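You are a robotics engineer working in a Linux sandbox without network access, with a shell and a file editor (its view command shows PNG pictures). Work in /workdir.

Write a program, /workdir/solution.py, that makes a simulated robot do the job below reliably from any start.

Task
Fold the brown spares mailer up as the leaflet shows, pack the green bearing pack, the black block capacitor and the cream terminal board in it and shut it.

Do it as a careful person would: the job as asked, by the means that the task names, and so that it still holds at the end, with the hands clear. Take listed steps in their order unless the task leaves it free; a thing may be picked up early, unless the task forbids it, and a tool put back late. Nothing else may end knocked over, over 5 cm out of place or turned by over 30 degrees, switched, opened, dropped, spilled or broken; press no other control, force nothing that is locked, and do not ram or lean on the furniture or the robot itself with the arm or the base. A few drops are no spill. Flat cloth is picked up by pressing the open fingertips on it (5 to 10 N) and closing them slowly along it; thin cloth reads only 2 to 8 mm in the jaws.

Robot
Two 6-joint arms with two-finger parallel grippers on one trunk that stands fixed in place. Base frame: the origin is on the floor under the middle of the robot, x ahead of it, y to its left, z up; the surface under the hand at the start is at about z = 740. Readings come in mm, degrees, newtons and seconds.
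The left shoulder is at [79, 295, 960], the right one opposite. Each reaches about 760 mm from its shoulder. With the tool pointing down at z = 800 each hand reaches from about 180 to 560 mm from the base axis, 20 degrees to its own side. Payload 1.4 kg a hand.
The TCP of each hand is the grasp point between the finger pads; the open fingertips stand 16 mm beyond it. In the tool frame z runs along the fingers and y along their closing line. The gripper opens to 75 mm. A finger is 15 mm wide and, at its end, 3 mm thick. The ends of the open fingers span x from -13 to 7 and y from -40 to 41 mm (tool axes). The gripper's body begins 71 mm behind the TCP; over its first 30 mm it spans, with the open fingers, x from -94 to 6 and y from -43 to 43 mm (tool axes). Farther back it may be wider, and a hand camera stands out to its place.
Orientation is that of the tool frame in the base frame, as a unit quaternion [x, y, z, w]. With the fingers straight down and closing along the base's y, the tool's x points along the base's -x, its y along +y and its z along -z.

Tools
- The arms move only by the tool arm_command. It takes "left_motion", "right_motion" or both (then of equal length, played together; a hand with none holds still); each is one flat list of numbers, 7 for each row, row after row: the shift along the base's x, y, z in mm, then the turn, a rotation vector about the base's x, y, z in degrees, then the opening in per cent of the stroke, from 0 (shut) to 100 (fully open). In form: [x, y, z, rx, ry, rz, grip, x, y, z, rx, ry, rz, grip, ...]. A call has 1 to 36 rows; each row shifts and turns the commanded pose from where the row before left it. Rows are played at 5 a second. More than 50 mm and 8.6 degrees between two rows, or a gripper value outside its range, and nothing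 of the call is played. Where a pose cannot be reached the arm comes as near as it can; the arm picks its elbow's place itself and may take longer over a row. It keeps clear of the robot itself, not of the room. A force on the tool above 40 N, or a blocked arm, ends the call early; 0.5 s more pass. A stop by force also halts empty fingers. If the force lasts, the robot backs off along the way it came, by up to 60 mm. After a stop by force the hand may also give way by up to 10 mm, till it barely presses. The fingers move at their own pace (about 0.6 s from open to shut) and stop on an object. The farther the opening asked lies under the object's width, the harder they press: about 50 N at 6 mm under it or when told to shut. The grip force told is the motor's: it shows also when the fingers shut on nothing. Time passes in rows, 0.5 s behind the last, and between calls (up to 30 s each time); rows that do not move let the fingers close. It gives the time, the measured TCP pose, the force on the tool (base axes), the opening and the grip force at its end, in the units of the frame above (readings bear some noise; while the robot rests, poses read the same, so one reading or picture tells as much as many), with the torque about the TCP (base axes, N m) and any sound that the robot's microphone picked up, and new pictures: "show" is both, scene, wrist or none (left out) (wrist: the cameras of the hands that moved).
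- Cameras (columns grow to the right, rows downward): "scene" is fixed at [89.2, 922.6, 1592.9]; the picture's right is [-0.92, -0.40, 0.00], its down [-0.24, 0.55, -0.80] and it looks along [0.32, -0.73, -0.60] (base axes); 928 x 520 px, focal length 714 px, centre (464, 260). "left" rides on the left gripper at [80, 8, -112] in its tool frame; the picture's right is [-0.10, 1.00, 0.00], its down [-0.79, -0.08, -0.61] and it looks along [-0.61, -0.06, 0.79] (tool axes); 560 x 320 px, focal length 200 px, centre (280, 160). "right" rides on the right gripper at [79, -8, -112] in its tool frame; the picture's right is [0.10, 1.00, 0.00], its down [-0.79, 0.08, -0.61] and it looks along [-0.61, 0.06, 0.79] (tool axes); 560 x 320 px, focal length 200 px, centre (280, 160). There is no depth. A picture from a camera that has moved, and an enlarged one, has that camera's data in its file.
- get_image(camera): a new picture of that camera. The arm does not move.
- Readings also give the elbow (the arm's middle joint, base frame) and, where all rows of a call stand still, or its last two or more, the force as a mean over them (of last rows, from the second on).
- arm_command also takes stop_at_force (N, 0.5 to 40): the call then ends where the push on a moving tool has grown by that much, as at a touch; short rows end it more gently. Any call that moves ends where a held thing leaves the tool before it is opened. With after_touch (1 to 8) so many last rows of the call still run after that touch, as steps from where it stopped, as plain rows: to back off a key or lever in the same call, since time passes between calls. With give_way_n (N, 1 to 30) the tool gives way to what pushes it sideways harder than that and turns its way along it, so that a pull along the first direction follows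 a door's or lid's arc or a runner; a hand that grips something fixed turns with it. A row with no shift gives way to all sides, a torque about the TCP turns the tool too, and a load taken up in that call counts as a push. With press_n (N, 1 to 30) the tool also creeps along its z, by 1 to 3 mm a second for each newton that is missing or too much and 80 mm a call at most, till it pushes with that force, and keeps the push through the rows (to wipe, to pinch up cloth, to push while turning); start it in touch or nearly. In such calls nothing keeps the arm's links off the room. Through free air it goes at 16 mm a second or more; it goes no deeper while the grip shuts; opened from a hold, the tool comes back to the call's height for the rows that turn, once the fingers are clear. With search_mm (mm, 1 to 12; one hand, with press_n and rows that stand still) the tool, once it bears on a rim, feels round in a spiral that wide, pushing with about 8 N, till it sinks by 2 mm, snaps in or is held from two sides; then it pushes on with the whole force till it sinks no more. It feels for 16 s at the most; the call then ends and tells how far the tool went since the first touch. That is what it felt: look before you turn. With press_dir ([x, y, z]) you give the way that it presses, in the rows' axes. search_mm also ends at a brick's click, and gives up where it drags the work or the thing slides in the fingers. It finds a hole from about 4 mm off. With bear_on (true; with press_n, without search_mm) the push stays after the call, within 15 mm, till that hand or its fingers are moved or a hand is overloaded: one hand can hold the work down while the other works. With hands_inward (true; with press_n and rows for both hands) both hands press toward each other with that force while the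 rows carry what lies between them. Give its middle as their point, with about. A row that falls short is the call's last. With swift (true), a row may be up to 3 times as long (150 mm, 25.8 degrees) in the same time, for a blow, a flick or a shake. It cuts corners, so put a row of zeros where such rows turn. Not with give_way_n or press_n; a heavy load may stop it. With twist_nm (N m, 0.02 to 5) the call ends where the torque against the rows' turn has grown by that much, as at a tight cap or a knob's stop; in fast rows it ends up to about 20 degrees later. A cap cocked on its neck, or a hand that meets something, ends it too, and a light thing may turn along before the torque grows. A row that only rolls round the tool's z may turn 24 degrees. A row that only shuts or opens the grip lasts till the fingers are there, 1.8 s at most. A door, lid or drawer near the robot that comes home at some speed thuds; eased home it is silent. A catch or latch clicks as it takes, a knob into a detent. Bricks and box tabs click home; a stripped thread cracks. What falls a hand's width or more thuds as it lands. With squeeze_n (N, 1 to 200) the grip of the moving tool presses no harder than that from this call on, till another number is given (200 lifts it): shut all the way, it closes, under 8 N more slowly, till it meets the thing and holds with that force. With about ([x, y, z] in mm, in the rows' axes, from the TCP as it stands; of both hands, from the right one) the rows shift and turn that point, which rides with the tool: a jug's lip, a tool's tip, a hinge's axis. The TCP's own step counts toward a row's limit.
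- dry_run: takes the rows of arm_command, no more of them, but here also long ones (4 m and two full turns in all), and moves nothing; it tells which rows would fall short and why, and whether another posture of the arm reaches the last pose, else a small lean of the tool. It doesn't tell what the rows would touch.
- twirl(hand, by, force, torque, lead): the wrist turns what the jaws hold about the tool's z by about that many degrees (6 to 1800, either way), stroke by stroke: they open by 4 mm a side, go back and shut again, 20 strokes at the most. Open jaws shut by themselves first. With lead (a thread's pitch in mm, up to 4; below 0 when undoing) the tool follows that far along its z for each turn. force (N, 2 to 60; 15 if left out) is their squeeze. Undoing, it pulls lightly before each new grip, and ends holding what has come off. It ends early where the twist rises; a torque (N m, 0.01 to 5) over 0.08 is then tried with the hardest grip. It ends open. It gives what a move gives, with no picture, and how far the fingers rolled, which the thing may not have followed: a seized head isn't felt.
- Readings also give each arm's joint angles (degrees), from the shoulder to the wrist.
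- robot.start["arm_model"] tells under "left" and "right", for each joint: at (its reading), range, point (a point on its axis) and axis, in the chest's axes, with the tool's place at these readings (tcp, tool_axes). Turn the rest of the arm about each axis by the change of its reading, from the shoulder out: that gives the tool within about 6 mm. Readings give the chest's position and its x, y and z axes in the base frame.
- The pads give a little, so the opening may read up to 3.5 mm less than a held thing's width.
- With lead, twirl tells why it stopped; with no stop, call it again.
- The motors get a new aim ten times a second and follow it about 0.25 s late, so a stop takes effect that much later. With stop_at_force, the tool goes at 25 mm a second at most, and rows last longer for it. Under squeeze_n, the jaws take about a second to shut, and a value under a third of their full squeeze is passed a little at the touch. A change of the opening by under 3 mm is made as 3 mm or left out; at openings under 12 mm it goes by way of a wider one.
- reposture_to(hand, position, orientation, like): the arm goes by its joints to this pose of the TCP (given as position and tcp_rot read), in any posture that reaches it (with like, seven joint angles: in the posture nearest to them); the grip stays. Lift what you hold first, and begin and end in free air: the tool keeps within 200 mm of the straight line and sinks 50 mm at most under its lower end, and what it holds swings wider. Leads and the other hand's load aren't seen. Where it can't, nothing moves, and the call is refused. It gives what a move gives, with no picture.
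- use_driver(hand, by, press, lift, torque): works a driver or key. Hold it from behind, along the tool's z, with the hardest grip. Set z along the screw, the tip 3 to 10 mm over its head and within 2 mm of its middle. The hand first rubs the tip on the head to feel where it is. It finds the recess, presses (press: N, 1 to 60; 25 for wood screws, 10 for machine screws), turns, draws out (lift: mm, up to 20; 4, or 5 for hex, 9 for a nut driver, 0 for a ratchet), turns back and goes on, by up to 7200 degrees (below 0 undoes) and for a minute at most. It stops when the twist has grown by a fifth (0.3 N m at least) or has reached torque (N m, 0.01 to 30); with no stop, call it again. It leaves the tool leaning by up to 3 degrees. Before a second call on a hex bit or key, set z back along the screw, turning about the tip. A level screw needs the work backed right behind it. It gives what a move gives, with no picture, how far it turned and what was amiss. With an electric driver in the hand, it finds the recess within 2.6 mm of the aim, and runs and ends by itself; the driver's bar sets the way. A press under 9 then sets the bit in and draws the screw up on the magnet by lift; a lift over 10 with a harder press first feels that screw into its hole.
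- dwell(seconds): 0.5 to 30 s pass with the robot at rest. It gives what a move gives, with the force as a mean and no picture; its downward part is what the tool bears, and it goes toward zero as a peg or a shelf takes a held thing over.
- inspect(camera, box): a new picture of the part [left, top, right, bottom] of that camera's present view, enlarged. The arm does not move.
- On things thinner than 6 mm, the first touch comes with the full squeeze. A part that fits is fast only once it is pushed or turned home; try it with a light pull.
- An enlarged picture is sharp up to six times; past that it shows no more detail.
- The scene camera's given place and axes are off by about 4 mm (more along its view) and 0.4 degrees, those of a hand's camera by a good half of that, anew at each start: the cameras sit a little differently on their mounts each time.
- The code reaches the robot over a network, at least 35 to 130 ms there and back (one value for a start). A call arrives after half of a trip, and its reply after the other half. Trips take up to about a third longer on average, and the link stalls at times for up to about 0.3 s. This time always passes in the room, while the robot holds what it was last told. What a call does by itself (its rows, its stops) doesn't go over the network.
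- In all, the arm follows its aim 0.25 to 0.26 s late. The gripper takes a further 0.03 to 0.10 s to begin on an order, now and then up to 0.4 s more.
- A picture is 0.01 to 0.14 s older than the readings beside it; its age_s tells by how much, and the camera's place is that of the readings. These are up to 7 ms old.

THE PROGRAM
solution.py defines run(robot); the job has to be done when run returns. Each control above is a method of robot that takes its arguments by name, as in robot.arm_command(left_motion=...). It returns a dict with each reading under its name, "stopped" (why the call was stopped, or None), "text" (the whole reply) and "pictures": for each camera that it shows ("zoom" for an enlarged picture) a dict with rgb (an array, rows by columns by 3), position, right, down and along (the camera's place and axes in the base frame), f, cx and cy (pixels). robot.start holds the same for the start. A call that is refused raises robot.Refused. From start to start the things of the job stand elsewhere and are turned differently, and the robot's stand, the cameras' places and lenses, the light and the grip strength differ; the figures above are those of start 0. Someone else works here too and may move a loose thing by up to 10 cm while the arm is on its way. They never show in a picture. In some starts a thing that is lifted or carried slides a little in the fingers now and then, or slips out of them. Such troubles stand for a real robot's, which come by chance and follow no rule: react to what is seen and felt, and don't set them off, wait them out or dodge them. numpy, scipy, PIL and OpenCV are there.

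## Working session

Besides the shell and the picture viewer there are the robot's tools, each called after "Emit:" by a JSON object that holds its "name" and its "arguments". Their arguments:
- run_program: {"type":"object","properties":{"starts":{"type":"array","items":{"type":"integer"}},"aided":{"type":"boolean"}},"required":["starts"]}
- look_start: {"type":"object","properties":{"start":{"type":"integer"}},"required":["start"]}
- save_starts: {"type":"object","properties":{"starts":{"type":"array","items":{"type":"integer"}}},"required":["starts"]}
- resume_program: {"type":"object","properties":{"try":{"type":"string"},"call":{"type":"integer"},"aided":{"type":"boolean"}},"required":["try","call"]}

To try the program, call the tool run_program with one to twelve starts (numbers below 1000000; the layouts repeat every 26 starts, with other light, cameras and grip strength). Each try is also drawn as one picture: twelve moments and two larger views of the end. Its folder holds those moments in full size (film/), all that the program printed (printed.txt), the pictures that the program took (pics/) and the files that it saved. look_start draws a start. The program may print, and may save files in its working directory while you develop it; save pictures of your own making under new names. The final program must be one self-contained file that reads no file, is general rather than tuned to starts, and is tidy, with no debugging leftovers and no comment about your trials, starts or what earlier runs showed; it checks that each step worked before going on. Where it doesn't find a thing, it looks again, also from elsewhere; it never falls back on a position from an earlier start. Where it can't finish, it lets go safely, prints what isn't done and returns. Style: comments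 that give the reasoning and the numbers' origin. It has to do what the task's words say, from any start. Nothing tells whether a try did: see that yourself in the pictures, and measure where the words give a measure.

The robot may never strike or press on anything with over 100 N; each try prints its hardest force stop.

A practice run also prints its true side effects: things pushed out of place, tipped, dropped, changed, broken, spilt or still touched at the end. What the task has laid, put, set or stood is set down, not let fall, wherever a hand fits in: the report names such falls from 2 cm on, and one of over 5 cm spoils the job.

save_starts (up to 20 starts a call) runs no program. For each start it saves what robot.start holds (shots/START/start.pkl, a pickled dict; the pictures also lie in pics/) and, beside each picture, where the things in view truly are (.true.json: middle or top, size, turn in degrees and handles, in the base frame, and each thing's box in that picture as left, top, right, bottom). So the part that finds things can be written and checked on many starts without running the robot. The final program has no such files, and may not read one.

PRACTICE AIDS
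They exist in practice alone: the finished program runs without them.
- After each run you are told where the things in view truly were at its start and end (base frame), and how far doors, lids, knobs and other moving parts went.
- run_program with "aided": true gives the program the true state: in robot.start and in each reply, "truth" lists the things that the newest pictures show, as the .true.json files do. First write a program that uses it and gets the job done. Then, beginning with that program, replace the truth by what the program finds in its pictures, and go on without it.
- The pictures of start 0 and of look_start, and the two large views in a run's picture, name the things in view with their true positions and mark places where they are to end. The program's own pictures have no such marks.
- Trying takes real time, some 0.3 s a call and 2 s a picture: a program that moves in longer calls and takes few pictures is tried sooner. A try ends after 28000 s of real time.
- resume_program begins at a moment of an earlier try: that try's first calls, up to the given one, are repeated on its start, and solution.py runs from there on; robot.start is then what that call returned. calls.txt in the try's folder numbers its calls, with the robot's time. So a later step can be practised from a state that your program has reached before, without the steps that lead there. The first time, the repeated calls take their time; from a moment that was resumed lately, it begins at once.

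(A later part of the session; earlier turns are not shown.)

```bash
cd /workdir; cat src/a_base.py src/b_arm.py
```

```text
"""Fold the spares mailer as its leaflet shows, pack the three parts and shut it.

Units are mm, degrees and newtons. The mailer's own frame has its origin on the table under the
middle of the base panel, x to the right, y toward the lid and z up.
"""
import copy
import re
from contextlib import suppress
from itertools import product

import cv2
import numpy as np
from scipy.optimize import least_squares, lsq_linear
from scipy.spatial.transform import Rotation

X, Y, Z = np.eye(3)
TABLE = 740.0
CARD = 3.0

# Hues as (log red/green, log green/blue), less the table's, which takes out a camera's colour cast,
# and how far pixels of that hue scatter about it.
BARE = (0.02, 0), (0.22, 0.11)
BROWN = (0.51, 0.17), (0.2, 0.17)
GREEN = (-0.3, 0.3), (0.4, 0.2)
PALE_GREEN = (0, 0.14), (0.22, 0.1)
GREY = (0.32, -0.08), (0.2, 0.11)
CREAM = (0.35, 0.05), (0.16, 0.1)
BRASS = (0.55, 0.65), (0.25, 0.45)


class Stuck(Exception):
    """A step can't be completed."""


def unit(v):
    return np.asarray(v, float) / np.linalg.norm(v)


def cos(angle):
    return np.cos(np.radians(angle))


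def sin(angle):
    return np.sin(np.radians(angle))


def wrap(angle, period=360):
    return (angle + period / 2) % period - period / 2


def heading(angle):
    """A way in the table's plane as a complex number, as places in that plane often are here."""
    return np.exp(1j * np.radians(angle))


def turn(axis, angle):
    """Matrix of a turn about a unit axis."""
    x, y, z = axis
    cross = np.array([[0, -z, y], [z, 0, -x], [-y, x, 0]])
    return np.eye(3) + sin(angle) * cross + (1 - cos(angle)) * cross @ cross


def rotvec(matrix):
    return Rotation.from_matrix(matrix).as_rotvec(degrees=True)


def spin(vector):
    return Rotation.from_rotvec(vector, degrees=True).as_matrix()


def attitude(along, camera):
    """Tool axes with the fingers pointing `along` and the camera's side (the fingers' straight
    edge, tool x) as near to `camera` as that allows."""
    z = unit(along)
    y = unit(np.cross(z, camera))
    return np.column_stack([np.cross(y, z), y, z])


def camera_axes(picture):
    given = np.column_stack([picture["right"], picture["down"], picture["along"]])
    return Rotation.from_matrix(given).as_matrix()

# ------------------------------------------------------------------------------------- the arms

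JOINTS = [0, 1, 3, 4, 5, 6]     # the readings list a seventh joint, which is fixed
TIP = np.array([0, 0, 16.0])    # the fingertips' middle, from the TCP
OPEN = 75.0
# Each joint is a spring toward its aim, in N m per radian, and lags by its friction, in degrees
# when it moves down or up its range. Both were identified from aims against readings.
STIFFNESS = np.array([80, 80, 80, 10, 10, 10.0])
FRICTION = np.array([[-0.45, -1.65, -0.75, -1.1, -0.8, -0.8], [0.45, 1.15, 0.85, 0.8, 0.8, 0.8]])
# What the motors' readings don't show, identified with the hand cameras: a link trails its motor by
# the gear's play, and sags by so many degrees for each 100 mm of lever that the hand's weight has.
PLAY = np.array([0.15, 0.05, 0.04, 0.09, 0.08, 0.07])
SAG = np.array([0, 0.12, 0.13, 0.39, 0.70, 0.27])
HAND_MIDDLE = np.array([-35, 0, -95.0])
# A finger's outline in the tool's axes, from its tip: its back edge (its straight edge is at x = 5),
# its thickness and z. Measured on pictures, like the gripper's body and the camera's cube.
FINGER = [(-8, 2.5, 0), (-33, 7, -31), (-61, 18, -59), (-95, 23, -69), (-95, 23, -80)]
BODY = np.array([(x, y, z) for x in (-97, 4) for y in (-43, 43) for z in (-117, -87)])
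CAMERA = np.array([(x, y, z) for x in (70, 96) for y in (-20, 20) for z in (-147, -121)])
WRIST = np.array([(x, y, z) for x in (-75, -15) for y in (-30, 30) for z in range(-260, -116, 24)])
STAND = (180, 880)      # the front and the top of the plate that carries the arms, with 10 mm to spare


def fingers(gap, margin=0):
    return [np.array([(x, side * y, z + margin) for back, thick, z in FINGER for x in (back - margin, 5 + margin)
                      for y in (gap / 2 - margin, gap / 2 + thick + margin)]) for side in (-1, 1)]


class OutOfReach(Stuck):
    pass


class Stopped(Stuck):
    pass


def lowest(axes):
    """How far the lowest corner of the shut fingertips lies below their middle."""
    return -min(axes[2] @ [x, y, 0] for x in (-8, 5) for y in (-2.5, 2.5))


class Arm:
    """One arm: its kinematics, its calibration and the rows that it has yet to play.

    All poses are those of the fingertips' middle. The joints are soft, so a pose is turned into
    joint angles, the lag of friction and the give under a wanted push are added to these, and the
    pose that this gives is what the robot is told.
    """

    def __init__(self, start, name):
        self.name = name
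        self.side = 1 if name == "right" else -1
        model = start["arm_model"][name]
        chest = np.array([0, 0, round(start["chest position"][2], -1)])
        self.at = np.array(model["at"])[JOINTS]
        self.low, self.high = np.array(model["range"])[JOINTS].T + [[1], [-1]]
        self.points = np.array(model["point"])[JOINTS] + chest
        self.axes = np.array([unit(model["axis"][j]) for j in JOINTS])
        self.tcp = np.array(model["tcp"]) + chest
        self.tool = Rotation.from_matrix(np.array(model["tool_axes"]).T).as_matrix()
        self.offset = np.zeros(6)       # true joint angles less their readings
        self.shift = np.zeros(3)        # true place of the arm's foot less the model's
        self.tilt = np.zeros(2)         # true turn of the foot about x and y
        self.mount = np.zeros(6)        # true place and turn of the camera, in its own axes
        self.friction = FRICTION.copy()
        self.gap, self.heading = OPEN, np.zeros(6)
        self.source = None      # the pose in which it took up the part that it holds
        self.read(start)
        self.restart()
        (p, axes, _), picture = self.chain(self.told, TIP), start["pictures"][name]
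        self.lens = axes.T @ (picture["position"] - p), axes.T @ camera_axes(picture)

    def restart(self):
        """Take the measured posture as the commanded one."""
        self.sent, self.heading = self.told, np.zeros(6)
        self.cancel()

    def cancel(self):
        """Drop the queued rows."""
        self.aim, self.wanted, self.push, self.rows = self.sent, self.q, np.zeros(6), []

    def read(self, reply):
        """Joint angles are told to 0.1 degree; the TCP's position (0.1 mm) sharpens them."""
        q = np.array(reply[self.name + "_joint angles"])[JOINTS]
        p, _, jacobian = self.chain(q)
        system = np.vstack([np.eye(6) / 0.04, np.radians(jacobian[:3]) / 0.1])
        miss = np.r_[np.zeros(6), (reply[self.name + "_position"] - p) / 0.1]
        self.told = q + np.linalg.lstsq(system, miss, rcond=None)[0]
        self.q = self.told - PLAY * self.heading
        self.opening = reply[self.name + "_finger_gap"]

    def chain(self, q, point=np.zeros(3)):
        """Position, axes and Jacobian of a point of the tool in the robot's own model."""
        axes, origin = np.eye(3), np.zeros(3)
        pivots, lines = [], []
        for pivot, axis, angle in zip(self.points, self.axes, q - self.at):
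            pivots.append(axes @ pivot + origin)
            lines.append(axes @ axis)
            axes = axes @ turn(axis, angle)
            origin = pivots[-1] - axes @ pivot
        p = axes @ (self.tcp + self.tool @ point) + origin
        lines = np.array(lines)
        return p, axes @ self.tool, np.vstack([np.cross(lines, p - pivots).T, lines.T])

    def true_chain(self, q):
        """The fingertips' position, axes and Jacobian with all the arm's errors allowed for."""
        lever = -self.chain(q, HAND_MIDDLE)[2][2]
        p, axes, jacobian = self.chain(q + self.offset + SAG * lever / 100, TIP)
        foot, tilt = self.points[0], turn(X, self.tilt[0]) @ turn(Y, self.tilt[1])
        return foot + self.shift + tilt @ (p - foot), tilt @ axes, jacobian

    def pose(self, q=None):
        """Where the fingertips truly are in this posture (the present one if none)."""
        return self.true_chain(self.q if q is None else q)[:2]

    def camera(self, q=None):
        """The true place and axes of this hand's camera."""
        (p, axes), (place, lens) = self.pose(q), self.lens
        return p + axes @ (place + lens @ self.mount[:3]), axes @ lens @ spin(self.mount[3:])

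    def hand(self):
        """The fingers and the gripper's body as they stand now, each by its corners."""
        p, axes = self.pose()
        return [p + solid @ axes.T for solid in (*fingers(self.opening, 1.5), BODY, WRIST)]

    def solve(self, p, axes, q=None, spare=2, lax=12):
        """The posture in which the fingertips truly have this pose, or None. Every joint keeps some
        degrees to spare for friction and pushing; to that end the hand may lean by `lax` degrees."""
        if q is None:
            out = p - self.points[0]
            q = np.array([np.degrees(np.arctan2(out[1], out[0])), 30, 90, 45, 90, 0.0])
        low, high, weight = self.low + spare, self.high - spare, np.repeat([1, 25], 3)
        low[2] = 26 + spare     # the elbow is straight at 14 degrees, and can't be steered near there
        for count in range(30):
            here, now, jacobian = self.true_chain(q)
            miss = np.r_[p - here, np.radians(rotvec(axes @ now.T))]
            system = np.vstack([jacobian * weight[:, None], (1 + count / 2) * np.eye(6)]) * np.pi / 180
            bounds = np.clip([low - q, high - q], [[-25], [-24]], [[24], [25]])
            step = lsq_linear(system, np.r_[weight * miss, np.zeros(6)], bounds, "bvls").x
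            if np.abs(step).max() < 0.02:
                break
            q = q + step
        self.worst = max(getattr(self, 'worst', 0), np.degrees(np.linalg.norm(miss[3:])) * (lax > 1))  #d
        return q if np.linalg.norm(miss[:3]) < 1 and np.degrees(np.linalg.norm(miss[3:])) < lax else None

    def reaches(self, p, axes, spare=4):
        """Whether the hand takes just this pose with ease, and is clear of the robot's stand in it."""
        hand = p + np.vstack([BODY, CAMERA, WRIST]) @ axes.T
        if (hand[:, [0, 2]] < STAND).all(1).any():
            return False
        return self.solve(p, axes, spare=spare, lax=0.5) is not None

    def give(self, q, push):
        """How far the aim must lead the joints for a force and moment (N mm) at the fingertips."""
        jacobian = self.chain(q + self.offset, TIP)[2]
        return np.degrees(jacobian.T @ push / 1000 / STIFFNESS)

    def digs(self, p, axes, way):
        """How much the arm's give lowers fingertips that are dragged this way along the table, for
        each mm that the same force would press them down. Near 1 they jam."""
        q = self.solve(p, axes)
        down = self.chain(q + self.offset, TIP)[2][2]
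        return (down @ self.give(q, np.r_[way, 0, 0, 0])) / (down @ self.give(q, np.r_[Z, 0, 0, 0]))

    def step(self, q, push):
        """Queue one posture; a joint that moves is led by its friction."""
        change = q - self.wanted
        moves = np.abs(change) > np.where(np.sign(change) == self.heading, 0, 0.15)
        self.heading = np.where(moves, np.sign(change), self.heading)
        self.wanted = np.where(moves, q, self.wanted)
        lag = np.where(self.heading > 0, self.friction[1], self.friction[0]) * (self.heading != 0)
        self.push = push
        self.command(self.wanted + lag + self.give(q, push))

    def split(self, first, last, gap):
        """The rows from one aim to the next, within a row's limits of 50 mm and 8.6 degrees."""
        (p0, axes0, _), (p1, axes1, _) = self.chain(first), self.chain(last)
        size = max(np.linalg.norm(p1 - p0) / 46, np.linalg.norm(rotvec(axes1 @ axes0.T)) / 8)
        return [(between, gap) for between in np.linspace(first, last, int(size) + 2)[1:]]

    def command(self, aim):
        aim = np.clip(aim, self.low, self.high)
        self.rows += self.split(self.aim, aim, self.gap)
        self.aim = aim

    def motion(self, count):
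        """The next rows in the robot's form: shifts and turns from the last commanded pose."""
        flat = []
        for aim, gap in self.wait(count - len(self.rows)).rows[:count]:
            (p0, axes0, _), (p1, axes1, _) = self.chain(self.sent), self.chain(aim)
            flat += [*(p1 - p0), *rotvec(axes1 @ axes0.T), np.clip(gap / OPEN, 0, 1) * 100]
            self.sent = aim
        return [float(v) for v in flat]

    def resume(self):
        """Lead from the measured posture back to the queued rows."""
        self.sent = self.told
        self.rows[:1] = self.split(self.told, *(self.rows or [(self.aim, self.gap)])[0])

    def to(self, p=None, axes=None, gap=None, push=(0, 0, 0), speed=120, by=0):
        """Queue a straight move to a pose (or `by` a shift), ending with that push."""
        p0, axes0 = self.pose(self.wanted)
        p = (p0 if p is None else p) + by
        twist = np.zeros(3) if axes is None else rotvec(axes @ axes0.T)
        push0, push = self.push, np.r_[push, 0, 0, 0][:6]
        self.gap = self.gap if gap is None else gap
        count = 1 + int(max(np.linalg.norm(p - p0) * 5 / speed, np.linalg.norm(twist) / 7,
                            np.linalg.norm((push - push0)[:3]) / 4))
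        for part in np.arange(1, count + 1) / count:
            q = self.solve(p0 + (p - p0) * part, spin(twist * part) @ axes0, self.wanted)
            if q is None:
                raise OutOfReach(f"the {self.name} hand can't reach {np.round(p)}")
            self.step(q, push0 + (push - push0) * part)
        return self

    def swing(self, p, axes, gap=None):
        """Queue a move by the joints, for free air: it never runs into a joint's limit."""
        goal = self.solve(p, axes)
        if goal is None:
            raise OutOfReach(f"the {self.name} hand can't reach {np.round(p)}")
        return self.posture(goal, gap)

    def posture(self, goal, gap=None):
        """Queue a move to these joint angles that doesn't dip on its way."""
        self.gap = self.gap if gap is None else gap
        (p0, axes0), (p, axes) = self.pose(self.wanted), self.pose(np.array(goal))
        count = 1 + int(max(np.linalg.norm(p - p0) / 40, np.linalg.norm(rotvec(axes @ axes0.T)) / 7,
                            np.abs(goal - self.wanted).max() / 9))
        for q, height in zip(np.linspace(self.wanted, goal, count + 1)[1:],
                             np.linspace(p0[2], p[2], count + 1)[1:]):
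            here, now = self.pose(q)
            raised = self.solve(np.r_[here[:2], height], now, q) if here[2] < height - 3 else None
            self.step(q if raised is None else raised, np.zeros(6))
        return self

    def back(self, distance, gap=None):
        """Queue a move back along the fingers."""
        return self.to(by=-distance * self.pose(self.wanted)[1][:, 2], gap=gap)

    def wait(self, rows=1, gap=None):
        self.gap = self.gap if gap is None else gap
        self.rows += [(self.aim, self.gap)] * rows
        return self

    def miss(self):
        return self.pose(self.wanted)[0] - self.pose()[0]

    def learn_friction(self):
        """At the end of a move in free air a joint's lag is its friction."""
        for joint in np.flatnonzero(self.heading):
            way = self.heading[joint]
            lag = way * np.clip(way * (self.aim[joint] - self.q[joint]), 0.1, 2.8)
            self.friction[int(way > 0), joint] += 0.3 * (lag - self.friction[int(way > 0), joint])

    def correct(self):
        """Queue a nudge against what the fingertips miss. The shoulder and elbow stick most, so
        the lighter joints take the larger share; each one that moves is led by its friction."""
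        give = self.give(self.wanted, self.push)
        lag = self.aim - self.q - give
        jacobian = np.radians(self.chain(self.q + self.offset, TIP)[2][:3])
        share = np.array([1, 0.25, 0.5, 1, 1, 0.3])
        shared = jacobian * share
        step = 0.5 * (self.wanted - self.q)
        step += share * np.linalg.solve(shared.T @ shared + 0.05 * np.eye(6),
                                        shared.T @ (self.miss() - jacobian @ step))
        moves = np.abs(step) * np.linalg.norm(jacobian, axis=0) > 0.35
        lead = np.where(step > 0, self.friction[1], self.friction[0])
        loaded = (np.sign(step) == np.sign(lag)) & (np.abs(lag) > 0.8 * np.abs(lead))
        self.heading = np.where(moves, np.sign(step), self.heading)
        self.command(np.where(moves, self.q + step + np.where(loaded, lag, 0.85 * lead) + give,
                              self.aim))


class Rig:
    """Both arms, and the calls that play their queued rows."""

    def __init__(self, robot):
        self.robot = robot
        self.left, self.right = Arm(robot.start, "left"), Arm(robot.start, "right")
        self.arms = (self.left, self.right)
        self.reply = robot.start
        self.clicks = 0
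        self.astray = False     # whether a commanded pose is no longer the one that was sent

    def other(self, arm):
        return self.left if arm is self.right else self.right

    def take(self, reply):
        self.reply = reply
        self.clicks += sum(line.count("click") for line in reply["text"].splitlines() if "heard" in line)
        for arm in self.arms:
            arm.read(reply)
        return reply

    def meet(self):
        """Let the arm with fewer queued rows wait for the other."""
        count = max(len(arm.rows) for arm in self.arms)
        for arm in self.arms:
            arm.wait(count - len(arm.rows))

    def play(self, **options):
        """Play the queued rows of both arms together, 36 to a call.

        Card that slides between the open jaws counts as a held thing lost. Such a stop drops
        the commanded poses of both arms, so they are taken up again and the rest is played.
        """
        while busy := [arm for arm in self.arms if arm.rows]:
            count = min(36, max(len(arm.rows) for arm in busy))
            motions = {arm.name + "_motion": arm.motion(count) for arm in busy}
            stop = self.take(self.robot.arm_command(**motions, **options))["stopped"]
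            if stop and "left the tool" not in stop:
                for arm in self.arms:
                    arm.restart()
                raise Stopped(stop)
            row = re.search(r"row (\d+)", stop or "")
            for arm in self.arms:
                del arm.rows[:int(row[1]) - 1 if row else count]
                if stop:
                    arm.resume()
            short = re.findall(r"short by ([\d.]+) mm and ([\d.]+) degrees", self.reply["text"])
            if any(float(way) > 2 or float(angle) > 1 for way, angle in short):
                self.astray = True
                raise Stopped("an arm fell short of its pose")

    def reposture(self, arm, q):
        """Go to a posture by the robot's own planner, which also sets the commanded pose anew."""
        p, axes, _ = arm.chain(np.array(q))
        self.take(self.robot.reposture_to(hand=arm.name, position=p.tolist(), like=np.insert(q, 2, 0).tolist(),
                                          orientation=Rotation.from_matrix(axes).as_quat().tolist()))
        arm.sent, arm.heading = np.array(q, float), np.zeros(6)
        arm.cancel()

    def settle(self, arm, within=1.5, tries=3):
        """Play the rows and bring this hand, which is in free air, to where it is wanted."""
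        self.play()
        arm.learn_friction()
        for _ in range(tries):
            if np.linalg.norm(arm.miss()) < within:
                break
            arm.correct()
            self.play()
```

```bash
cd /workdir; cat src/c_mailer.py src/m_job.py
```

```text
# ----------------------------------------------------------------------------------- the mailer

# The die-cut, measured on pictures of the flat blank. Creases, from the middle of the base:
WALL, EAR, OUTER, TOP, INNER, LID, WING, TUCK = 56.5, 85.0, 88.4, 146.3, 153.1, 114.5, 77.0, 224.0
EAR_END, INNER_END = 137.3, 209.0
INSIDE = 80.0       # from the middle to a finished side wall
CENTROID = 47j      # of its area
SIDES = {1: "right ", -1: "left "}


def die_cut():
    """Each panel, parents first: its parent, a point and the direction of its crease (folding up
    is positive) and its outline, anticlockwise on the flat blank."""
    def both(half):
        return half + [(-x, y) for x, y in reversed(half)]

    panels = {
        "base": (None, (0, 0), (1, 0), both([(OUTER, -WALL), (OUTER, WALL)])),
        "front wall": ("base", (0, -WALL), (-1, 0),
                       both([(0, -103.8), (7.4, -106.9), (10.5, -114.3), (EAR, -114.3), (EAR, -WALL)])),
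        "back wall": ("base", (0, WALL), (1, 0), both([(EAR, WALL), (EAR, LID)])),
        "lid": ("back wall", (0, LID), (1, 0), both([(WING, LID), (WING, TUCK)])),
        "tuck": ("lid", (0, TUCK), (1, 0), both([(72.3, TUCK), (72.3, 254), (70.6, 262.4),
                                                 (65.9, 269.6), (58.7, 274.3), (50.3, 276)])),
    }
    ear = [(EAR, 60), (133.3, 60), (EAR_END, 64), (EAR_END, 96.4), (112.5, 110.4), (EAR, 112.4)]
    right = {
        "front ear": ("front wall", EAR, [(x, -y) for x, y in reversed(ear)]),
        "back ear": ("back wall", EAR, ear),
        "outer wall": ("base", OUTER, [(OUTER, -57.9), (TOP, -57.9), (TOP, 57.9), (OUTER, 57.9)]),
        "wall top": ("outer wall", TOP, [(TOP, -54), (INNER, -54), (INNER, 54), (TOP, 54)]),
        "inner wall": ("wall top", INNER,
                       [(INNER, -54), (INNER_END, -50.8), (INNER_END, 50.8), (INNER, 54)]),
        "lid wing": ("lid", WING, [(WING, 117.3), (85, 118.8), (93, 122.5), (101, 128.5), (109, 138),
                                   (125.8, 163.5), (125.8, 200.5), (WING, 217.5)]),
    }
    for side, prefix in SIDES.items():
        for name, (parent, crease, outline) in right.items():
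            panels[prefix + name] = (prefix + parent if parent in right else parent,
                                     (side * crease, 0), (0, -side),
                                     [(side * x, y) for x, y in outline[::side]])
    return {name: (parent, np.array([*point, 0.0]), np.array([*axis, 0.0]),
                   np.array([(x, y, 0.0) for x, y in outline]))
            for name, (parent, point, axis, outline) in panels.items()}


PANELS = die_cut()


class Frame:
    """The mailer's frame as one hand sees it: x runs out to that hand's side, so one description
    of a move serves both hands."""

    def __init__(self, centre, yaw, side=1):
        self.origin = np.array([*centre, TABLE])
        self.axes = turn(Z, yaw) * [side, 1, 1]

    def at(self, x, y, z):
        return self.origin + self.axes @ [x, y, z]

    def way(self, x, y, z):
        return self.axes @ [x, y, z]

    def aim(self, along, camera):
        return attitude(self.way(*along), self.way(*camera))


class Mailer:
    """Where the mailer lies and how far each crease is folded."""

    def __init__(self, centre, yaw):
        self.centre, self.yaw = np.array(centre, float), yaw
        self.angles = dict.fromkeys(PANELS, 0.0)

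    def but(self, angles, move=(0, 0, 0)):
        """A copy with other angles at these creases, moved along x and y and turned."""
        other = Mailer(self.centre + move[:2], self.yaw + move[2])
        other.angles = self.angles | angles
        return other

    def frame(self, arm):
        return Frame(self.centre, self.yaw, arm.side)

    def placed(self):
        """Axes and origins that carry each panel from the flat die-cut to where it is."""
        poses = {None: (turn(Z, self.yaw), np.array([*self.centre, TABLE + CARD / 2]))}
        for name, (parent, point, axis, _) in PANELS.items():
            axes, origin = poses[parent]
            folded = axes @ turn(axis, self.angles[name])
            poses[name] = folded, origin + (axes - folded) @ point
        return [np.array(column) for column in zip(*list(poses.values())[1:])]


def corners(size, x=0, y=0, z=0):
    """Those of a cuboid of this size, with the middle of its underside at x, y, z."""
    return np.array([(i, j, k) for i in (-0.5, 0.5) for j in (-0.5, 0.5) for k in (0, 1)]) * size + [x, y, z]


class Part:
    """A thing to pack: its length, width and height, the cuboids that it is made of, its hues and
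    where it lies."""

    def __init__(self, name, size, solids, period, hues, gaps, bleed):
        self.name, self.size, self.solids = name, np.array(size, float), solids
        self.period = period    # the turn after which it looks the same
        self.hues = hues
        self.gaps = gaps        # the width of the marks on it that have other hues
        self.bleed = bleed      # pixels by which its hues spread beyond its outline
        self.centre, self.yaw, self.floor = None, 0.0, TABLE


def the_parts():
    """Sizes and hues were measured on pictures. Two lugs stand out of the capacitor's side, and the
    board's brass studs, too thin to count, stand 7 mm over its slab."""
    lugs = [corners((5, 9, 2), x, 16.5, 12) for x in (-14, 14)]
    return [Part("green bearing pack", (50, 50, 18), [corners((50, 50, 18))], 90,
                 [GREEN, PALE_GREEN], 26, 1.6),
            Part("black block capacitor", (47, 42, 21), [corners((47, 33, 21), y=-4.5), *lugs], 360,
                 [GREY], 0, 0.2),
            Part("cream terminal board", (56, 36, 23), [corners((56, 36, 16))], 180,
                 [CREAM, BRASS], 30, 1.2)]

# ---------------------------------------------------------------------------------------- folding


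class Job(Placer):
    def fold(self, creases, step, *details, loose=None):
        """Do a step, with more effort each time, till the pictures show that it worked. `creases`
        gives the angle that each is expected to keep and the least that will do."""
        expected = {name: usual for name, (usual, _) in creases.items()}
        for effort in range(4):
            self.attempt(step, *details, effort)
            self.look(expected, loose)
            if not (short := [name for name, (_, least) in creases.items() if self.box.angles[name] < least]):
                return
            print('RETRY', short)  #d
        raise Stuck(f"the {short[0]} did not stay folded")

    def prise(self, arm, crease, out, width, effort, least=0, top=34, force=18):
        """Start a flap that lies flat on the table, so that a fingertip fits under it.

        The open jaws straddle it: one fingertip slides on the table up to its rim, the other then
        bears on the card behind the crease. They close gently, and a quick roll about the second
        carries the rim up by friction. At 34 degrees the crease keeps some 15.
        """
        f = self.box.frame(arm)
        rim = f.at(*crease, 0) + width * f.way(*out)
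        out, ahead = f.way(*out), f.way(out[1], out[0], 0)
        behind, top, force = OPEN - width, top + 3 * effort, force + 2 * effort

        def across(roll):
            return out * cos(roll) + Z * sin(roll)

        def pose(pivot, roll, lean, gap=OPEN):
            axes = attitude(across(roll - 90) * cos(lean) + ahead * sin(lean), -ahead)
            return pivot + 5 * sin(lean) * Z + across(roll) * gap / 2, axes

        def borne(push, roll, offset):
            """A push that is borne so far inward of the jaws' middle."""
            return np.r_[push, np.cross(-offset * across(roll), push)]

        def outer_tip():
            """How far it is beyond the rim, and over the table."""
            p, axes = arm.pose()
            tip = p + axes[:, 1] * np.sign(axes[:, 1] @ out) * OPEN / 2 - rim
            return tip @ out, tip[2] - 5 * sin(lean)

        pivot = rim + 6 * out - OPEN * across(-7)
        lean = next((lean for lean in range(least, 41, 5)
                     if all(arm.reaches(*pose(pivot, roll, lean)) for roll in (-7, top))), 40)
        p, axes = pose(pivot, -7, lean)
        arm.swing(p + 50 * Z - 20 * ahead, axes, OPEN).to(p + 8 * Z, speed=80)
        self.settle(arm)
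        arm.to(p - Z, speed=30).to(push=borne(-3 * Z, -7, -OPEN / 2))
        self.play()
        print('lean', lean, 'landed %.1f %.1f' % outer_tip())  #d
        down = 2 * Z * (outer_tip()[1] > -3.5)      # else the rim is beyond the table's edge
        for count in range(1, 8):
            if outer_tip()[0] < -1.5:
                break
            arm.to(p - 4 * count * out, push=borne(-down - 2 * out, -7, -OPEN / 2))
            self.play()
        print('slid', count, '%.1f %.1f' % outer_tip())  #d
        pivot = rim + (outer_tip()[0] - OPEN) * out + CARD * Z
        arm.wanted = arm.q
        arm.to(*pose(pivot, -2, lean), push=-4 * Z).to(push=borne(-force * Z, -2, 0.35 * OPEN))
        self.play()
        arm.wait(4, 68)
        self.play(squeeze_n=0.7 * force)
        print('gap', arm.opening, 'miss', arm.miss())  #d
        for roll in np.linspace(0, top, 7)[1:]:
            gap = np.sqrt(width ** 2 - (behind * sin(roll)) ** 2) + behind * cos(roll)
            arm.to(*pose(pivot, roll, lean, gap), gap=50, push=borne(-force * Z, roll, gap / 2))
        arm.wait(1)
        self.probe(arm, 'rolled')  #d
        self.play()
        arm.wait(2, OPEN).to().to(by=5 * out + 15 * Z).to(p + 60 * Z - 20 * ahead, axes)
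        self.play(squeeze_n=200)

    def press(self, arm, p, axes, force=14):
        """Queue the shut fingertips down on the card at p, to hold it."""
        p = p + lowest(axes) * Z
        arm.swing(p + 75 * Z, axes, 0).to(p + 6 * Z).to(p, speed=30).to(push=-force * Z)

    def hold(self, holder, x, y, along, camera):
        f = self.box.frame(holder)
        self.press(holder, f.at(x, y, CARD), f.aim(along, camera))

    def release(self, arm):
        """Queue both hands away from the mailer, the holding one last."""
        holder = self.other(arm)
        self.lift(arm, 130)
        self.meet()
        self.rest(arm)
        holder.to().to(by=90 * unit(Z - holder.pose(holder.wanted)[1][:, 2]))
        self.rest(holder)

    def slip_under(self, arm, entry, inside, axes, hover=3, drag=1.5):
        """Slide the shut fingertips under a prised flap, from `entry` on the table to `inside`.

        A tilted finger that is pushed along the table digs in, so it feels the table first and
        then keeps 3 to 5 mm above it.
        """
        level = lowest(axes) * Z
        arm.swing(entry + level + 55 * Z, axes, 0).to(entry + level + 7 * Z)
        self.settle(arm, 2.5)
        arm.to(entry + level - Z, speed=40).to(push=-4 * Z)
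        self.play()
        felt = arm.pose()[0][2] + 0.7 - TABLE      # 4 N bend the arm by 0.7 mm unseen
        print('felt', felt - level[2])  #d
        if felt > level[2] - 5:                    # else the entry lies beyond the table's edge
            level = felt * Z
        arm.to(entry + level + hover * Z)
        self.settle(arm, 1.2)
        arm.to(inside + level + (hover + np.linalg.norm(inside - entry) / 20) * Z, speed=50, push=drag * unit(inside - entry))
        self.probe(arm, 'under')  #d
        self.play()

    def crease_back(self, arm, top=140, hold=8):
        f = self.box.frame(arm)

        def pose(angle, radius, x, rise, bearing, off=6):
            p = f.at(x, WALL + radius * cos(angle) + off * sin(angle),
                     CARD / 2 + radius * sin(angle) - off * cos(angle))
            return p, f.aim((-cos(rise) * cos(bearing), cos(rise) * sin(bearing), -sin(rise)), -Y)

        low = self.box.angles["back wall"] - 14
        if low < 8:
            self.slip_under(arm, f.at(137, 160, 0), f.at(92, 156, 0), pose(0, 0, 0, 35, 26)[1], 2.5)
            for stop in ((14, 99, 92, 31, 24), (28, 98, 92, 27, 18), (42, 97, 92, 24, 12), (56, 96, 92, 22, 6), (70, 95, 92, 22, 0)):
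                arm.to(*pose(*stop), push=2 * f.way(0, -sin(stop[0]), cos(stop[0])))
            self.probe(arm, 'lifted')  #d
            self.play()
            arm.to(*pose(45, 92, 96, 24, 5)).to(*pose(28, 86, 100, 25, 8))
            low = 14
        else:
            arm.swing(*pose(low, 78, 165, 27, 10), 0)
        arm.to(*pose(low, 78, 100, 27, 10)).to(*pose(low + 1, 76, 62, 27, 10))
        for stop in ((30, 74, 62, 25, 6), (48, 73, 64, 23, 0), (66, 72, 66, 22, -5), (84, 70, 66, 22, -8), (88, 42, 66, 22, -8)):
            if stop[0] > low:
                arm.to(*pose(*stop), push=2 * f.way(0, -sin(stop[0]), cos(stop[0])))
        for angle in np.linspace(100, top, 6):
            arm.to(*pose(angle, 44, 66, 26, 0), push=angle / 30 * f.way(0, -sin(angle), cos(angle)))
        self.insist(arm, hold)
        for angle in np.linspace(top, 68, 5)[1:]:
            arm.to(*pose(angle, 40, 66, 22, 0))
        arm.to(by=f.way(85, 0, 15))

    def crease_front(self, arm, top=148, hold=9, x=40):
        f = self.box.frame(arm)

        def axes(angle):
            return f.aim((-np.interp(angle, [30, 100], [0.2, 0.7]), np.interp(angle, [20, 75], [0.52, 0.85]), -1), X)

        def arc(angle, radius=44, off=5):
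            return f.at(x, -WALL - radius * cos(angle) - off * sin(angle),
                        CARD / 2 + radius * sin(angle) - off * cos(angle))

        self.slip_under(arm, f.at(x, -121, 0), f.at(x, -112, 0), axes(0), 1.5, 0)
        for angle, y, z in ((20, -111.5, 9), (32, -107.5, 20), (45, -99, 31), (60, -86, 41), (75, -73, 47), (90, -61, 49)):
            push = (2.2 + angle / 35) * f.way(0, sin(angle), cos(angle)) + max(0, 1.5 - angle / 50) * f.way(0, cos(angle), -sin(angle))
            arm.to(f.at(x, y, z), axes(angle), push=push, speed=60)
        for angle in np.linspace(102, top, 5):
            arm.to(arc(angle, 46), axes(angle), push=5 * f.way(0, sin(angle), cos(angle)))
        self.insist(arm, hold)
        for angle in np.linspace(top, 70, 5)[1:]:
            arm.to(arc(angle))

    def insist(self, arm, seconds):
        """Push harder till the fingertips are where they are wanted, and stay: a crease that is
        held takes more set."""
        self.play()
        for _ in range(3):
            way = unit(arm.push[:3])
            short = arm.miss() @ way
            if short < 2.5:
                break
            arm.to(push=arm.push[:3] + way * min(3, 0.3 * short))
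            self.play()
        self.probe(arm, 'flat')  #d
        self.take(self.robot.dwell(seconds=seconds))

    def walls(self):
        self.fold({"front wall": (16, 9)}, self.prise, self.right, (45, -WALL), -Y, 57.8)
        arms = sorted(self.arms, key=lambda arm: np.linalg.norm(self.box.frame(arm).at(100, 174, 0) - arm.points[0]))
        save(self, 'prised')  #d
        self.fold({"back wall": (82, 65)}, self.back_wall, arms,
                  loose=["back wall", "lid", "left lid wing", "right lid wing"])
        save(self, 'back')  #d
< truncated lines 311-325 >
...g, arm)
        self.hold(self.other(arm), 10, -3, (-0.15, 0.85, -1), X)
        self.crease_back(arm)
        self.release(arm)

    def tow(self, arm):
        """Draw the mailer away from the robot by the foot of its back wall."""
        f = self.box.frame(arm)
        axes = f.aim((-0.15, 0.85, -1), X)
        start = f.at(0, 25, CARD + 6) + lowest(axes) * Z
        arm.swing(start + f.way(0, -25, 70), axes, 0).to(start)
        self.settle(arm, 2)
        arm.to(f.at(0, 50, CARD + 6) + lowest(axes) * Z, speed=50)
        arm.to(by=(HOME + 3 - self.box.centre[0]) * X, push=X, speed=50).wait(1)
        arm.to(by=f.way(0, -15, 8)).to(by=f.way(0, -35, 75))

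    def front_wall(self, effort):
        self.hold(self.left, 25, 16, (-0.7, 0.16, -1), X)
        self.crease_front(self.right)
        self.release(self.right)

    def hold_inside(self, holder):
        self.hold(holder, 28, -8, (-0.3, 0.55, -1), -Y)

    def lean_lid_back(self, arm):
        f = self.box.frame(arm)
        upright, leaning = f.aim((-0.2, 0.03, -1), -Y), f.aim((-0.3, 0.55, -1), -Y)
        self.hold(arm, 20, 0, (-0.3, 0.55, -1), -Y)
        arm.to(axes=upright, push=np.r_[f.way(0, 3, -14), np.cross(f.way(0, 82, 85), f.way(0, 3.3, -3.3))]).wait(8)
        arm.to(axes=leaning, push=-14 * Z)

    def fold_ear(self, arm, end, top=155, hold=5):
        f = self.box.frame(arm)
        bearing = 16 if end > 0 else 5
        axes = f.aim((-cos(20) * cos(bearing), cos(20) * sin(bearing), -sin(20)), -Y)

        def arc(angle, radius=38, off=8):
            return f.at(EAR + radius * cos(angle) + off * sin(angle),
                        end * (WALL - radius * sin(angle) + off * cos(angle)), 20)

        start = arc(-36, 44)
        arm.swing(start + f.way(45, 0, 35), axes, 0).to(start + f.way(35, 0, 0))
        self.settle(arm, 3)
        arm.to(start)
        for angle in np.linspace(0, top, 9):
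            arm.to(arc(angle), push=angle / 200 * f.way(-sin(angle), -end * cos(angle), 0))
        self.insist(arm, hold)
        for angle in (130, 105, 80):
            arm.to(arc(angle))
        arm.to(by=f.way(60, 0, 10))

    def prop(self, arm, end):
        f = self.box.frame(arm)
        axes = f.aim((-2.2, 0.1, -1), -Y) if end > 0 else f.aim((-1, 0.5, -1), X - Y)
        arm.swing(f.at(165, 0, 85), axes, 0).to(f.at(165, end * 95, 60)).to(f.at(62, end * 90, 42))
        self.settle(arm, 3)
        arm.to(f.at(62, end * 63 - 1, 42), push=f.way(0, -1.2 * end, 0), speed=60).wait(2)

    def unprop(self, arm, end):
        f = self.box.frame(arm)
        arm.to(f.at(66, end * 85, 42)).to(f.at(165, end * 95, 70))

    def side_tools(self, arm, y=-14, radius=38):
        f = self.box.frame(arm)

        def ray(angle):
            return f.way(cos(angle), 0, sin(angle))

        def tilted(tilt):
            lean = np.interp(tilt, [35, 55], [32, 22])
            return f.aim((-sin(tilt) * cos(lean), sin(lean), -cos(tilt) * cos(lean)), -Y)

        def contact(outer, inner):
            """Where the fingertip's face bears on the inner wall. While the wall is flatter than the finger, its rim rides on the finger."""
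            way = outer + inner
            steep, rest = max(way, 42), INNER_END - INNER - radius
            return (f.at(OUTER, y, CARD / 2) + (TOP - OUTER) * ray(outer) + (INNER - TOP) * ray(outer + np.interp(inner, [0, 50, 120, 150], [0, 16, 75, 92]))
                    + (radius + rest) * ray(way) - rest * ray(steep) + 3.5 * ray(steep - 90))

        def jaws(p, tilt, gap, force, couple=0, shut=None):
            axes = tilted(tilt)
            middle = p + gap / 2 * ray(-tilt)
            moment = np.cross(p - middle, force) + couple * np.cross(ray(0), ray(90))
            arm.to(middle, axes, gap if shut is None else shut, speed=70, push=np.r_[force, moment])

        def straddle(p, tilt, x, force, **more):
            """The outer finger touches the plane x: with its tip, or with its face on the wall's top corner."""
            span = f.axes.T @ (f.at(x, y, 60) - p)
            jaws(p, tilt, span[0] / cos(tilt) if tilt > 0 else span[0] * cos(tilt) - span[2] * sin(tilt), force, **more)

        return f, y, ray, tilted, contact, jaws, straddle

    def raise_side(self, arm, first):
        f, y, ray, tilted, contact, jaws, straddle = self.side_tools(arm)
        self.slip_under(arm, f.at(220, y, 0), f.at(195, y, 0), tilted(55), 1.5)
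        for outer, inner, gap in ((10, 20, 0), (20, 22, 0), (30, 24, 20), (40, 26, 45), (52, 28, 68), (66, 30, 70), (78, 34, 70)):
            jaws(contact(outer, inner), 56, gap, (1 + outer / 100) * ray(outer + inner / 2 + 90))
        for outer, inner, x, z, inward, down in ((90, 36, 108, 34, 2.4, 1.5), (91, 52, 102, 32, 2, 2.5), (91, 70, 97, 31, 1.1, 3.3), (90, 86, 94, 30, 0.5, 3.8)):
            p = contact(outer, inner)
            span = p - f.at(x, y, z)
            gap = np.linalg.norm(span)
            jaws(p, np.degrees(np.arcsin(span[2] / gap)), gap, inward * ray(180) - down * Z)
        self.meet()
        holder = self.other(arm)
        holder.to().back(95)
        if first:
            self.prop(holder, 1)
        else:
            self.rest(holder)
        self.probe(arm, 'propped')  #d
        self.play()

    def close_side(self, arm, first):
        f, y, ray, tilted, contact, jaws, straddle = self.side_tools(arm)
        for inner, tilt, x in ((102, 22, 93), (118, 10, 92), (132, 0, 91), (145, -7, 91), (157, -12, 90.5)):
            straddle(contact(89, inner), tilt, x, -4.5 * Z)
        self.probe(arm, 'rolled')  #d
        self.play()
        for x, z, tilt in ((69, 24, -10), (74, 26, -6), (80, 28, 0)):
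            straddle(f.at(x, y, z), tilt, 90, -4 * Z, shut=0)
        arm.wait(3)
        self.play(squeeze_n=22)
        self.probe(arm, 'pinched', [arm.name])  #d
        for z, tilt in ((26.5, -7), (25, -14), (23, -21)):
            straddle(f.at(80, y, z), tilt, 90, -9 * Z, shut=0, couple=400)
            self.play()
            self.probe(arm, f'down {tilt}')  #d
            if self.clicks >= 2:
                break
        arm.to(arm.pose()[0], tilted(0), push=-2 * Z)
        if first:
            self.unprop(self.other(arm), 1)
        self.play()
        arm.wait(2, 50).to().back(70)
        self.play(squeeze_n=200)

    def ready_side(self, arm, effort):
        side, angles = SIDES[arm.side], self.box.angles
        self.hold_inside(self.other(arm))
        for end, ear in ((1, "back ear"), (-1, "front ear")):
            if angles[side + ear] < 62:
                self.fold_ear(arm, end)
        self.lift(arm, 70)
        if angles[side + "inner wall"] < 9:
            self.prise(arm, (INNER, -10), X, INNER_END - INNER, effort, 20, 36)
        if arm is self.left:
            self.prop(arm, -1)
            self.unprop(arm, -1)
        self.release(arm)

    def roll_side(self, arm, first):
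        if first:
            self.hold_inside(self.other(arm))
        else:
            self.lean_lid_back(self.other(arm))
        self.raise_side(arm, first)
        self.close_side(arm, first)
        self.lift(arm, 130)

    def latch_side(self, arm, first):
        """Each of the two tabs clicks as it drops into its slot, and the wall then stays upright."""
        side, self.clicks = SIDES[arm.side], 0
        outer, top, inner = side + "outer wall", side + "wall top", side + "inner wall"
        for count in range(4):
            self.attempt(self.roll_side, arm, first)
            self.look({outer: 89.5, top: 82, inner: 98}, [outer])
            if self.box.angles[outer] > 80 and (self.clicks >= 2 or count >= 2):
                return
            print('RETRY side', self.clicks)  #d
        raise Stuck(f"the {side}side wall did not latch")

    def sides(self):
        for arm in (self.right, self.left):
            side = SIDES[arm.side]
            self.fold({side + "front ear": (86, 62), side + "back ear": (86, 62), side + "inner wall": (13, 8)},
                      self.ready_side, arm)
        save(self, 'ears')  #d
        self.latch_side(self.left, True)
        save(self, 's1')  #d
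        self.latch_side(self.right, False)
        save(self, 's2')  #d

    # ---- the lid

    def lid_tools(self, arm):
        f = self.box.frame(arm)

        def ray(angle):
            """Along a panel of the lid that is turned so far from upright toward the front."""
            return f.way(0, -sin(angle), cos(angle))

        def on_lid(x, height, lid):
            return f.at(x, WALL + 1, LID - WALL + CARD / 2) + height * ray(lid)

        return f, ray, on_lid

    def clasp(self, holder):
        f = self.box.frame(holder)
        p, axes = f.at(85, -28, 46), f.aim((0, sin(40), -cos(40)), -Y)
        holder.swing(p + 65 * Z, axes, 36).to(p + 25 * Z)
        self.settle(holder, 2)
        holder.to(p, speed=60).wait(3, 6).to(push=-7 * Z)

    def unclasp(self, holder):
        holder.to().wait(2, 36).to(by=65 * Z)

    def pinch_wing(self, arm, top):
        f, ray, on_lid = self.lid_tools(arm)
        lid, wing = self.box.angles['lid'], self.box.angles[SIDES[arm.side] + 'lid wing']
        up, front = ray(lid), ray(lid + 90)
        axes = attitude(f.way(-cos(15), 0, 0) - up * sin(15) - front * sin(10), -up)
        across = axes[:, 1] * np.sign(axes[:, 1] @ front)

        def jaws(x, ahead, gap, push=(0, 0, 0), speed=80):
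            """`ahead` is how far the front finger's pad is in front of the lid."""
            arm.to(on_lid(x, 56, lid) + ahead * front - gap / 2 * across, axes, gap, push, speed)

        def behind(angle):
            ahead = 37 * sin(angle) - 3 * cos(angle) + np.interp(angle, [0, 20, 60, 100], [0, 10, 8, 0])
            return (WING + 37 * cos(angle) + 2 * sin(angle), ahead,
                    max(30, ahead + np.interp(angle, [70, 120], [20, 8])))

        x, ahead, gap = (113, -16, 30) if wing < 40 else behind(wing - 25)
        arm.swing(on_lid(155, 70, lid) + (ahead - 10) * front - gap / 2 * across, axes, gap)
        jaws(x, ahead, gap)
        self.settle(arm, 3)
        for angle in range(0 if wing < 40 else 80, 121, 20):
            jaws(*behind(angle), min(2.8, max(0, angle - wing) / 10) * (f.way(-sin(angle), 0, 0) + max(0, cos(angle)) * front))
        ahead = 48.8 * sin(top) - 5
        jaws(42, 30, 39, f.way(-2, 0, 0))
        jaws(26, 27, 37, f.way(-2, 0, 0))
        jaws(26, ahead, ahead + 11)
        arm.wait(2)
        self.probe(arm, 'wing pinched', [arm.name])  #d
        self.play()
        self.take(self.robot.dwell(seconds=6))
        jaws(27, 40, 54)
        jaws(36, 58, OPEN)
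        jaws(130, 68, OPEN, speed=150)

    def fold_wing(self, arm, effort):
        holder = self.other(arm)
        self.clasp(holder)
        self.pinch_wing(arm, min(170, 156 + 6 * effort))
        self.meet()
        self.unclasp(holder)
        self.lift(arm, 160)

    def crease_tuck(self, arm, effort):
        f, ray, on_lid = self.lid_tools(arm)
        lid = self.box.angles['lid']

        def pose(lid, pitch, gap, depth=8):
            axes = attitude(-ray(pitch) * cos(20) - f.way(sin(20), 0, 0), f.way(1, 0, 0))
            return on_lid(15, TUCK - LID, lid) + depth * ray(pitch) + (gap - CARD) / 2 * ray(pitch - 90), axes

        arm.swing(*pose(lid, lid + 38, 60, 75), 60).to(*pose(lid, lid + 38, 60, 25))
        self.settle(arm, 2.5)
        arm.to(*pose(lid, lid + 38, 60), speed=60)
        for gap in (45, 33, 22, 12, 3):
            arm.to(*pose(lid, lid + 38, gap), gap)
        arm.wait(2, 0)
        self.probe(arm, 'tuck pinched', [arm.name])  #d
        self.play()
        for part in np.linspace(0, 1, 6)[1:]:
            arm.to(*pose(lid + part * (-14 - lid), lid + 38 + part * (40 - lid), CARD), push=np.r_[-4 * Z, 170 * np.cross(ray(0), ray(90))])
        self.probe(arm, 'tuck folded', ['scene'])  #d
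        self.play()
        self.take(self.robot.dwell(seconds=6))
        arm.to(*pose(-12, 60, CARD), push=-4 * Z).to(*pose(-9, 46, CARD), push=-3 * Z).to().wait(2, 30).back(70)

    def flaps(self):
        for arm in (self.right, self.left):
            wing = SIDES[arm.side] + "lid wing"
            self.fold({wing: (93, 89)}, self.fold_wing, arm, loose=["lid", wing])
        save(self, 'wings')  #d
        self.fold({"tuck": (53, 40)}, self.crease_tuck, self.left, loose=["lid", "tuck"])
        save(self, 'flaps')  #d

    def shut(self):
        self.fold({"lid": (90, 85), "tuck": (90, -90)}, self.shut_lid, self.right)

    def shut_lid(self, arm, effort):
        f, ray, on_lid = self.lid_tools(arm)
        lid0, tuck0 = self.box.angles['lid'], self.box.angles['tuck']
        lead = np.zeros(3)

        def on_tuck(lid, tuck, radius=43, clear=0):
            return (on_lid(8, TUCK - LID, lid) + radius * ray(lid + tuck)
                    + (CARD / 2 + clear) * ray(lid + tuck - 90))

        def on_back(lid):
            return on_lid(8, TUCK - LID - 43, lid) + CARD / 2 * ray(lid - 90)

        def pose(front, pitch, gap=50):
            """The hand whose front fingertip's inner edge is at this point."""
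            axes = attitude(ray(180 + pitch) * cos(22) - f.way(sin(22), 0, 0), f.way(1, 0, 0))
            return front + gap / 2 * ray(pitch - 90) - 5 * axes[:, 0], axes, gap

        def follow(p, axes, gap, push, tries):
            for _ in range(tries):
                arm.to(p + lead, axes, gap, push, speed=50)
                self.play()
                miss = f.way(*(f.axes.T @ (p - arm.pose()[0]) * [0, 1, 1]))
                lead[:] = np.clip(lead + 0.7 * miss, -14, 14)
                if np.linalg.norm(miss) < 2:
                    break

        arm.swing(*pose(on_tuck(lid0, tuck0, 40, 32), 22)).to(*pose(on_tuck(lid0, tuck0, 40, 10), 22))
        self.settle(arm, 2)
        for lid, tuck, pitch, normal, along in ((lid0, tuck0, 22, 0, 0), (lid0 + 12, tuck0 + 2, 20, 0.7, 0), (lid0 + 22, tuck0 + 9, 18, 1.5, 0),
                                 (lid0 + 29, tuck0 + 21, 16, 2.4, 0), (25, 89, 14, 3.1, 0.3), (28, 101, 10, 3.6, 0.9), (31, 113, 4, 3.9, 1.5)):
            front = on_tuck(lid, tuck, *((40, 1.5) if tuck < 80 else (43, 0)))
            follow(*pose(front, pitch), normal * ray(lid + tuck + 90) + along * ray(lid + tuck), 3 if tuck > 110 else 1)
            if tuck > 110: self.probe(arm, f'{lid:.0f} {tuck:.0f}', [arm.name])  #d
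        for lid in (36, 45, 53, 60, 65):
            follow(*pose(on_tuck(lid, 113), lid - 33.5), -2.6 * Z + 0.8 * ray(-90), 2)
            if lid in (53, 65): self.probe(arm, f'{lid:.0f}', [arm.name])  #d
        for lid, pitch, gap in ((70, 24, 52), (75, 14, 62), (82, 4, 72), (91, 0, 72)):
            p, axes, gap = pose(on_back(lid) - gap * ray(pitch - 90), pitch, gap)
            arm.to(p + lead, axes, gap, push=np.r_[-5 * Z, np.cross(gap / 2 * ray(pitch - 90), -5 * Z)], speed=40)
        arm.to(push=-9 * Z)
        self.probe(arm, 'shut', ['scene'])  #d
        self.play()
        self.take(self.robot.dwell(seconds=8))
        arm.to().to(by=60 * Z, speed=60)
```

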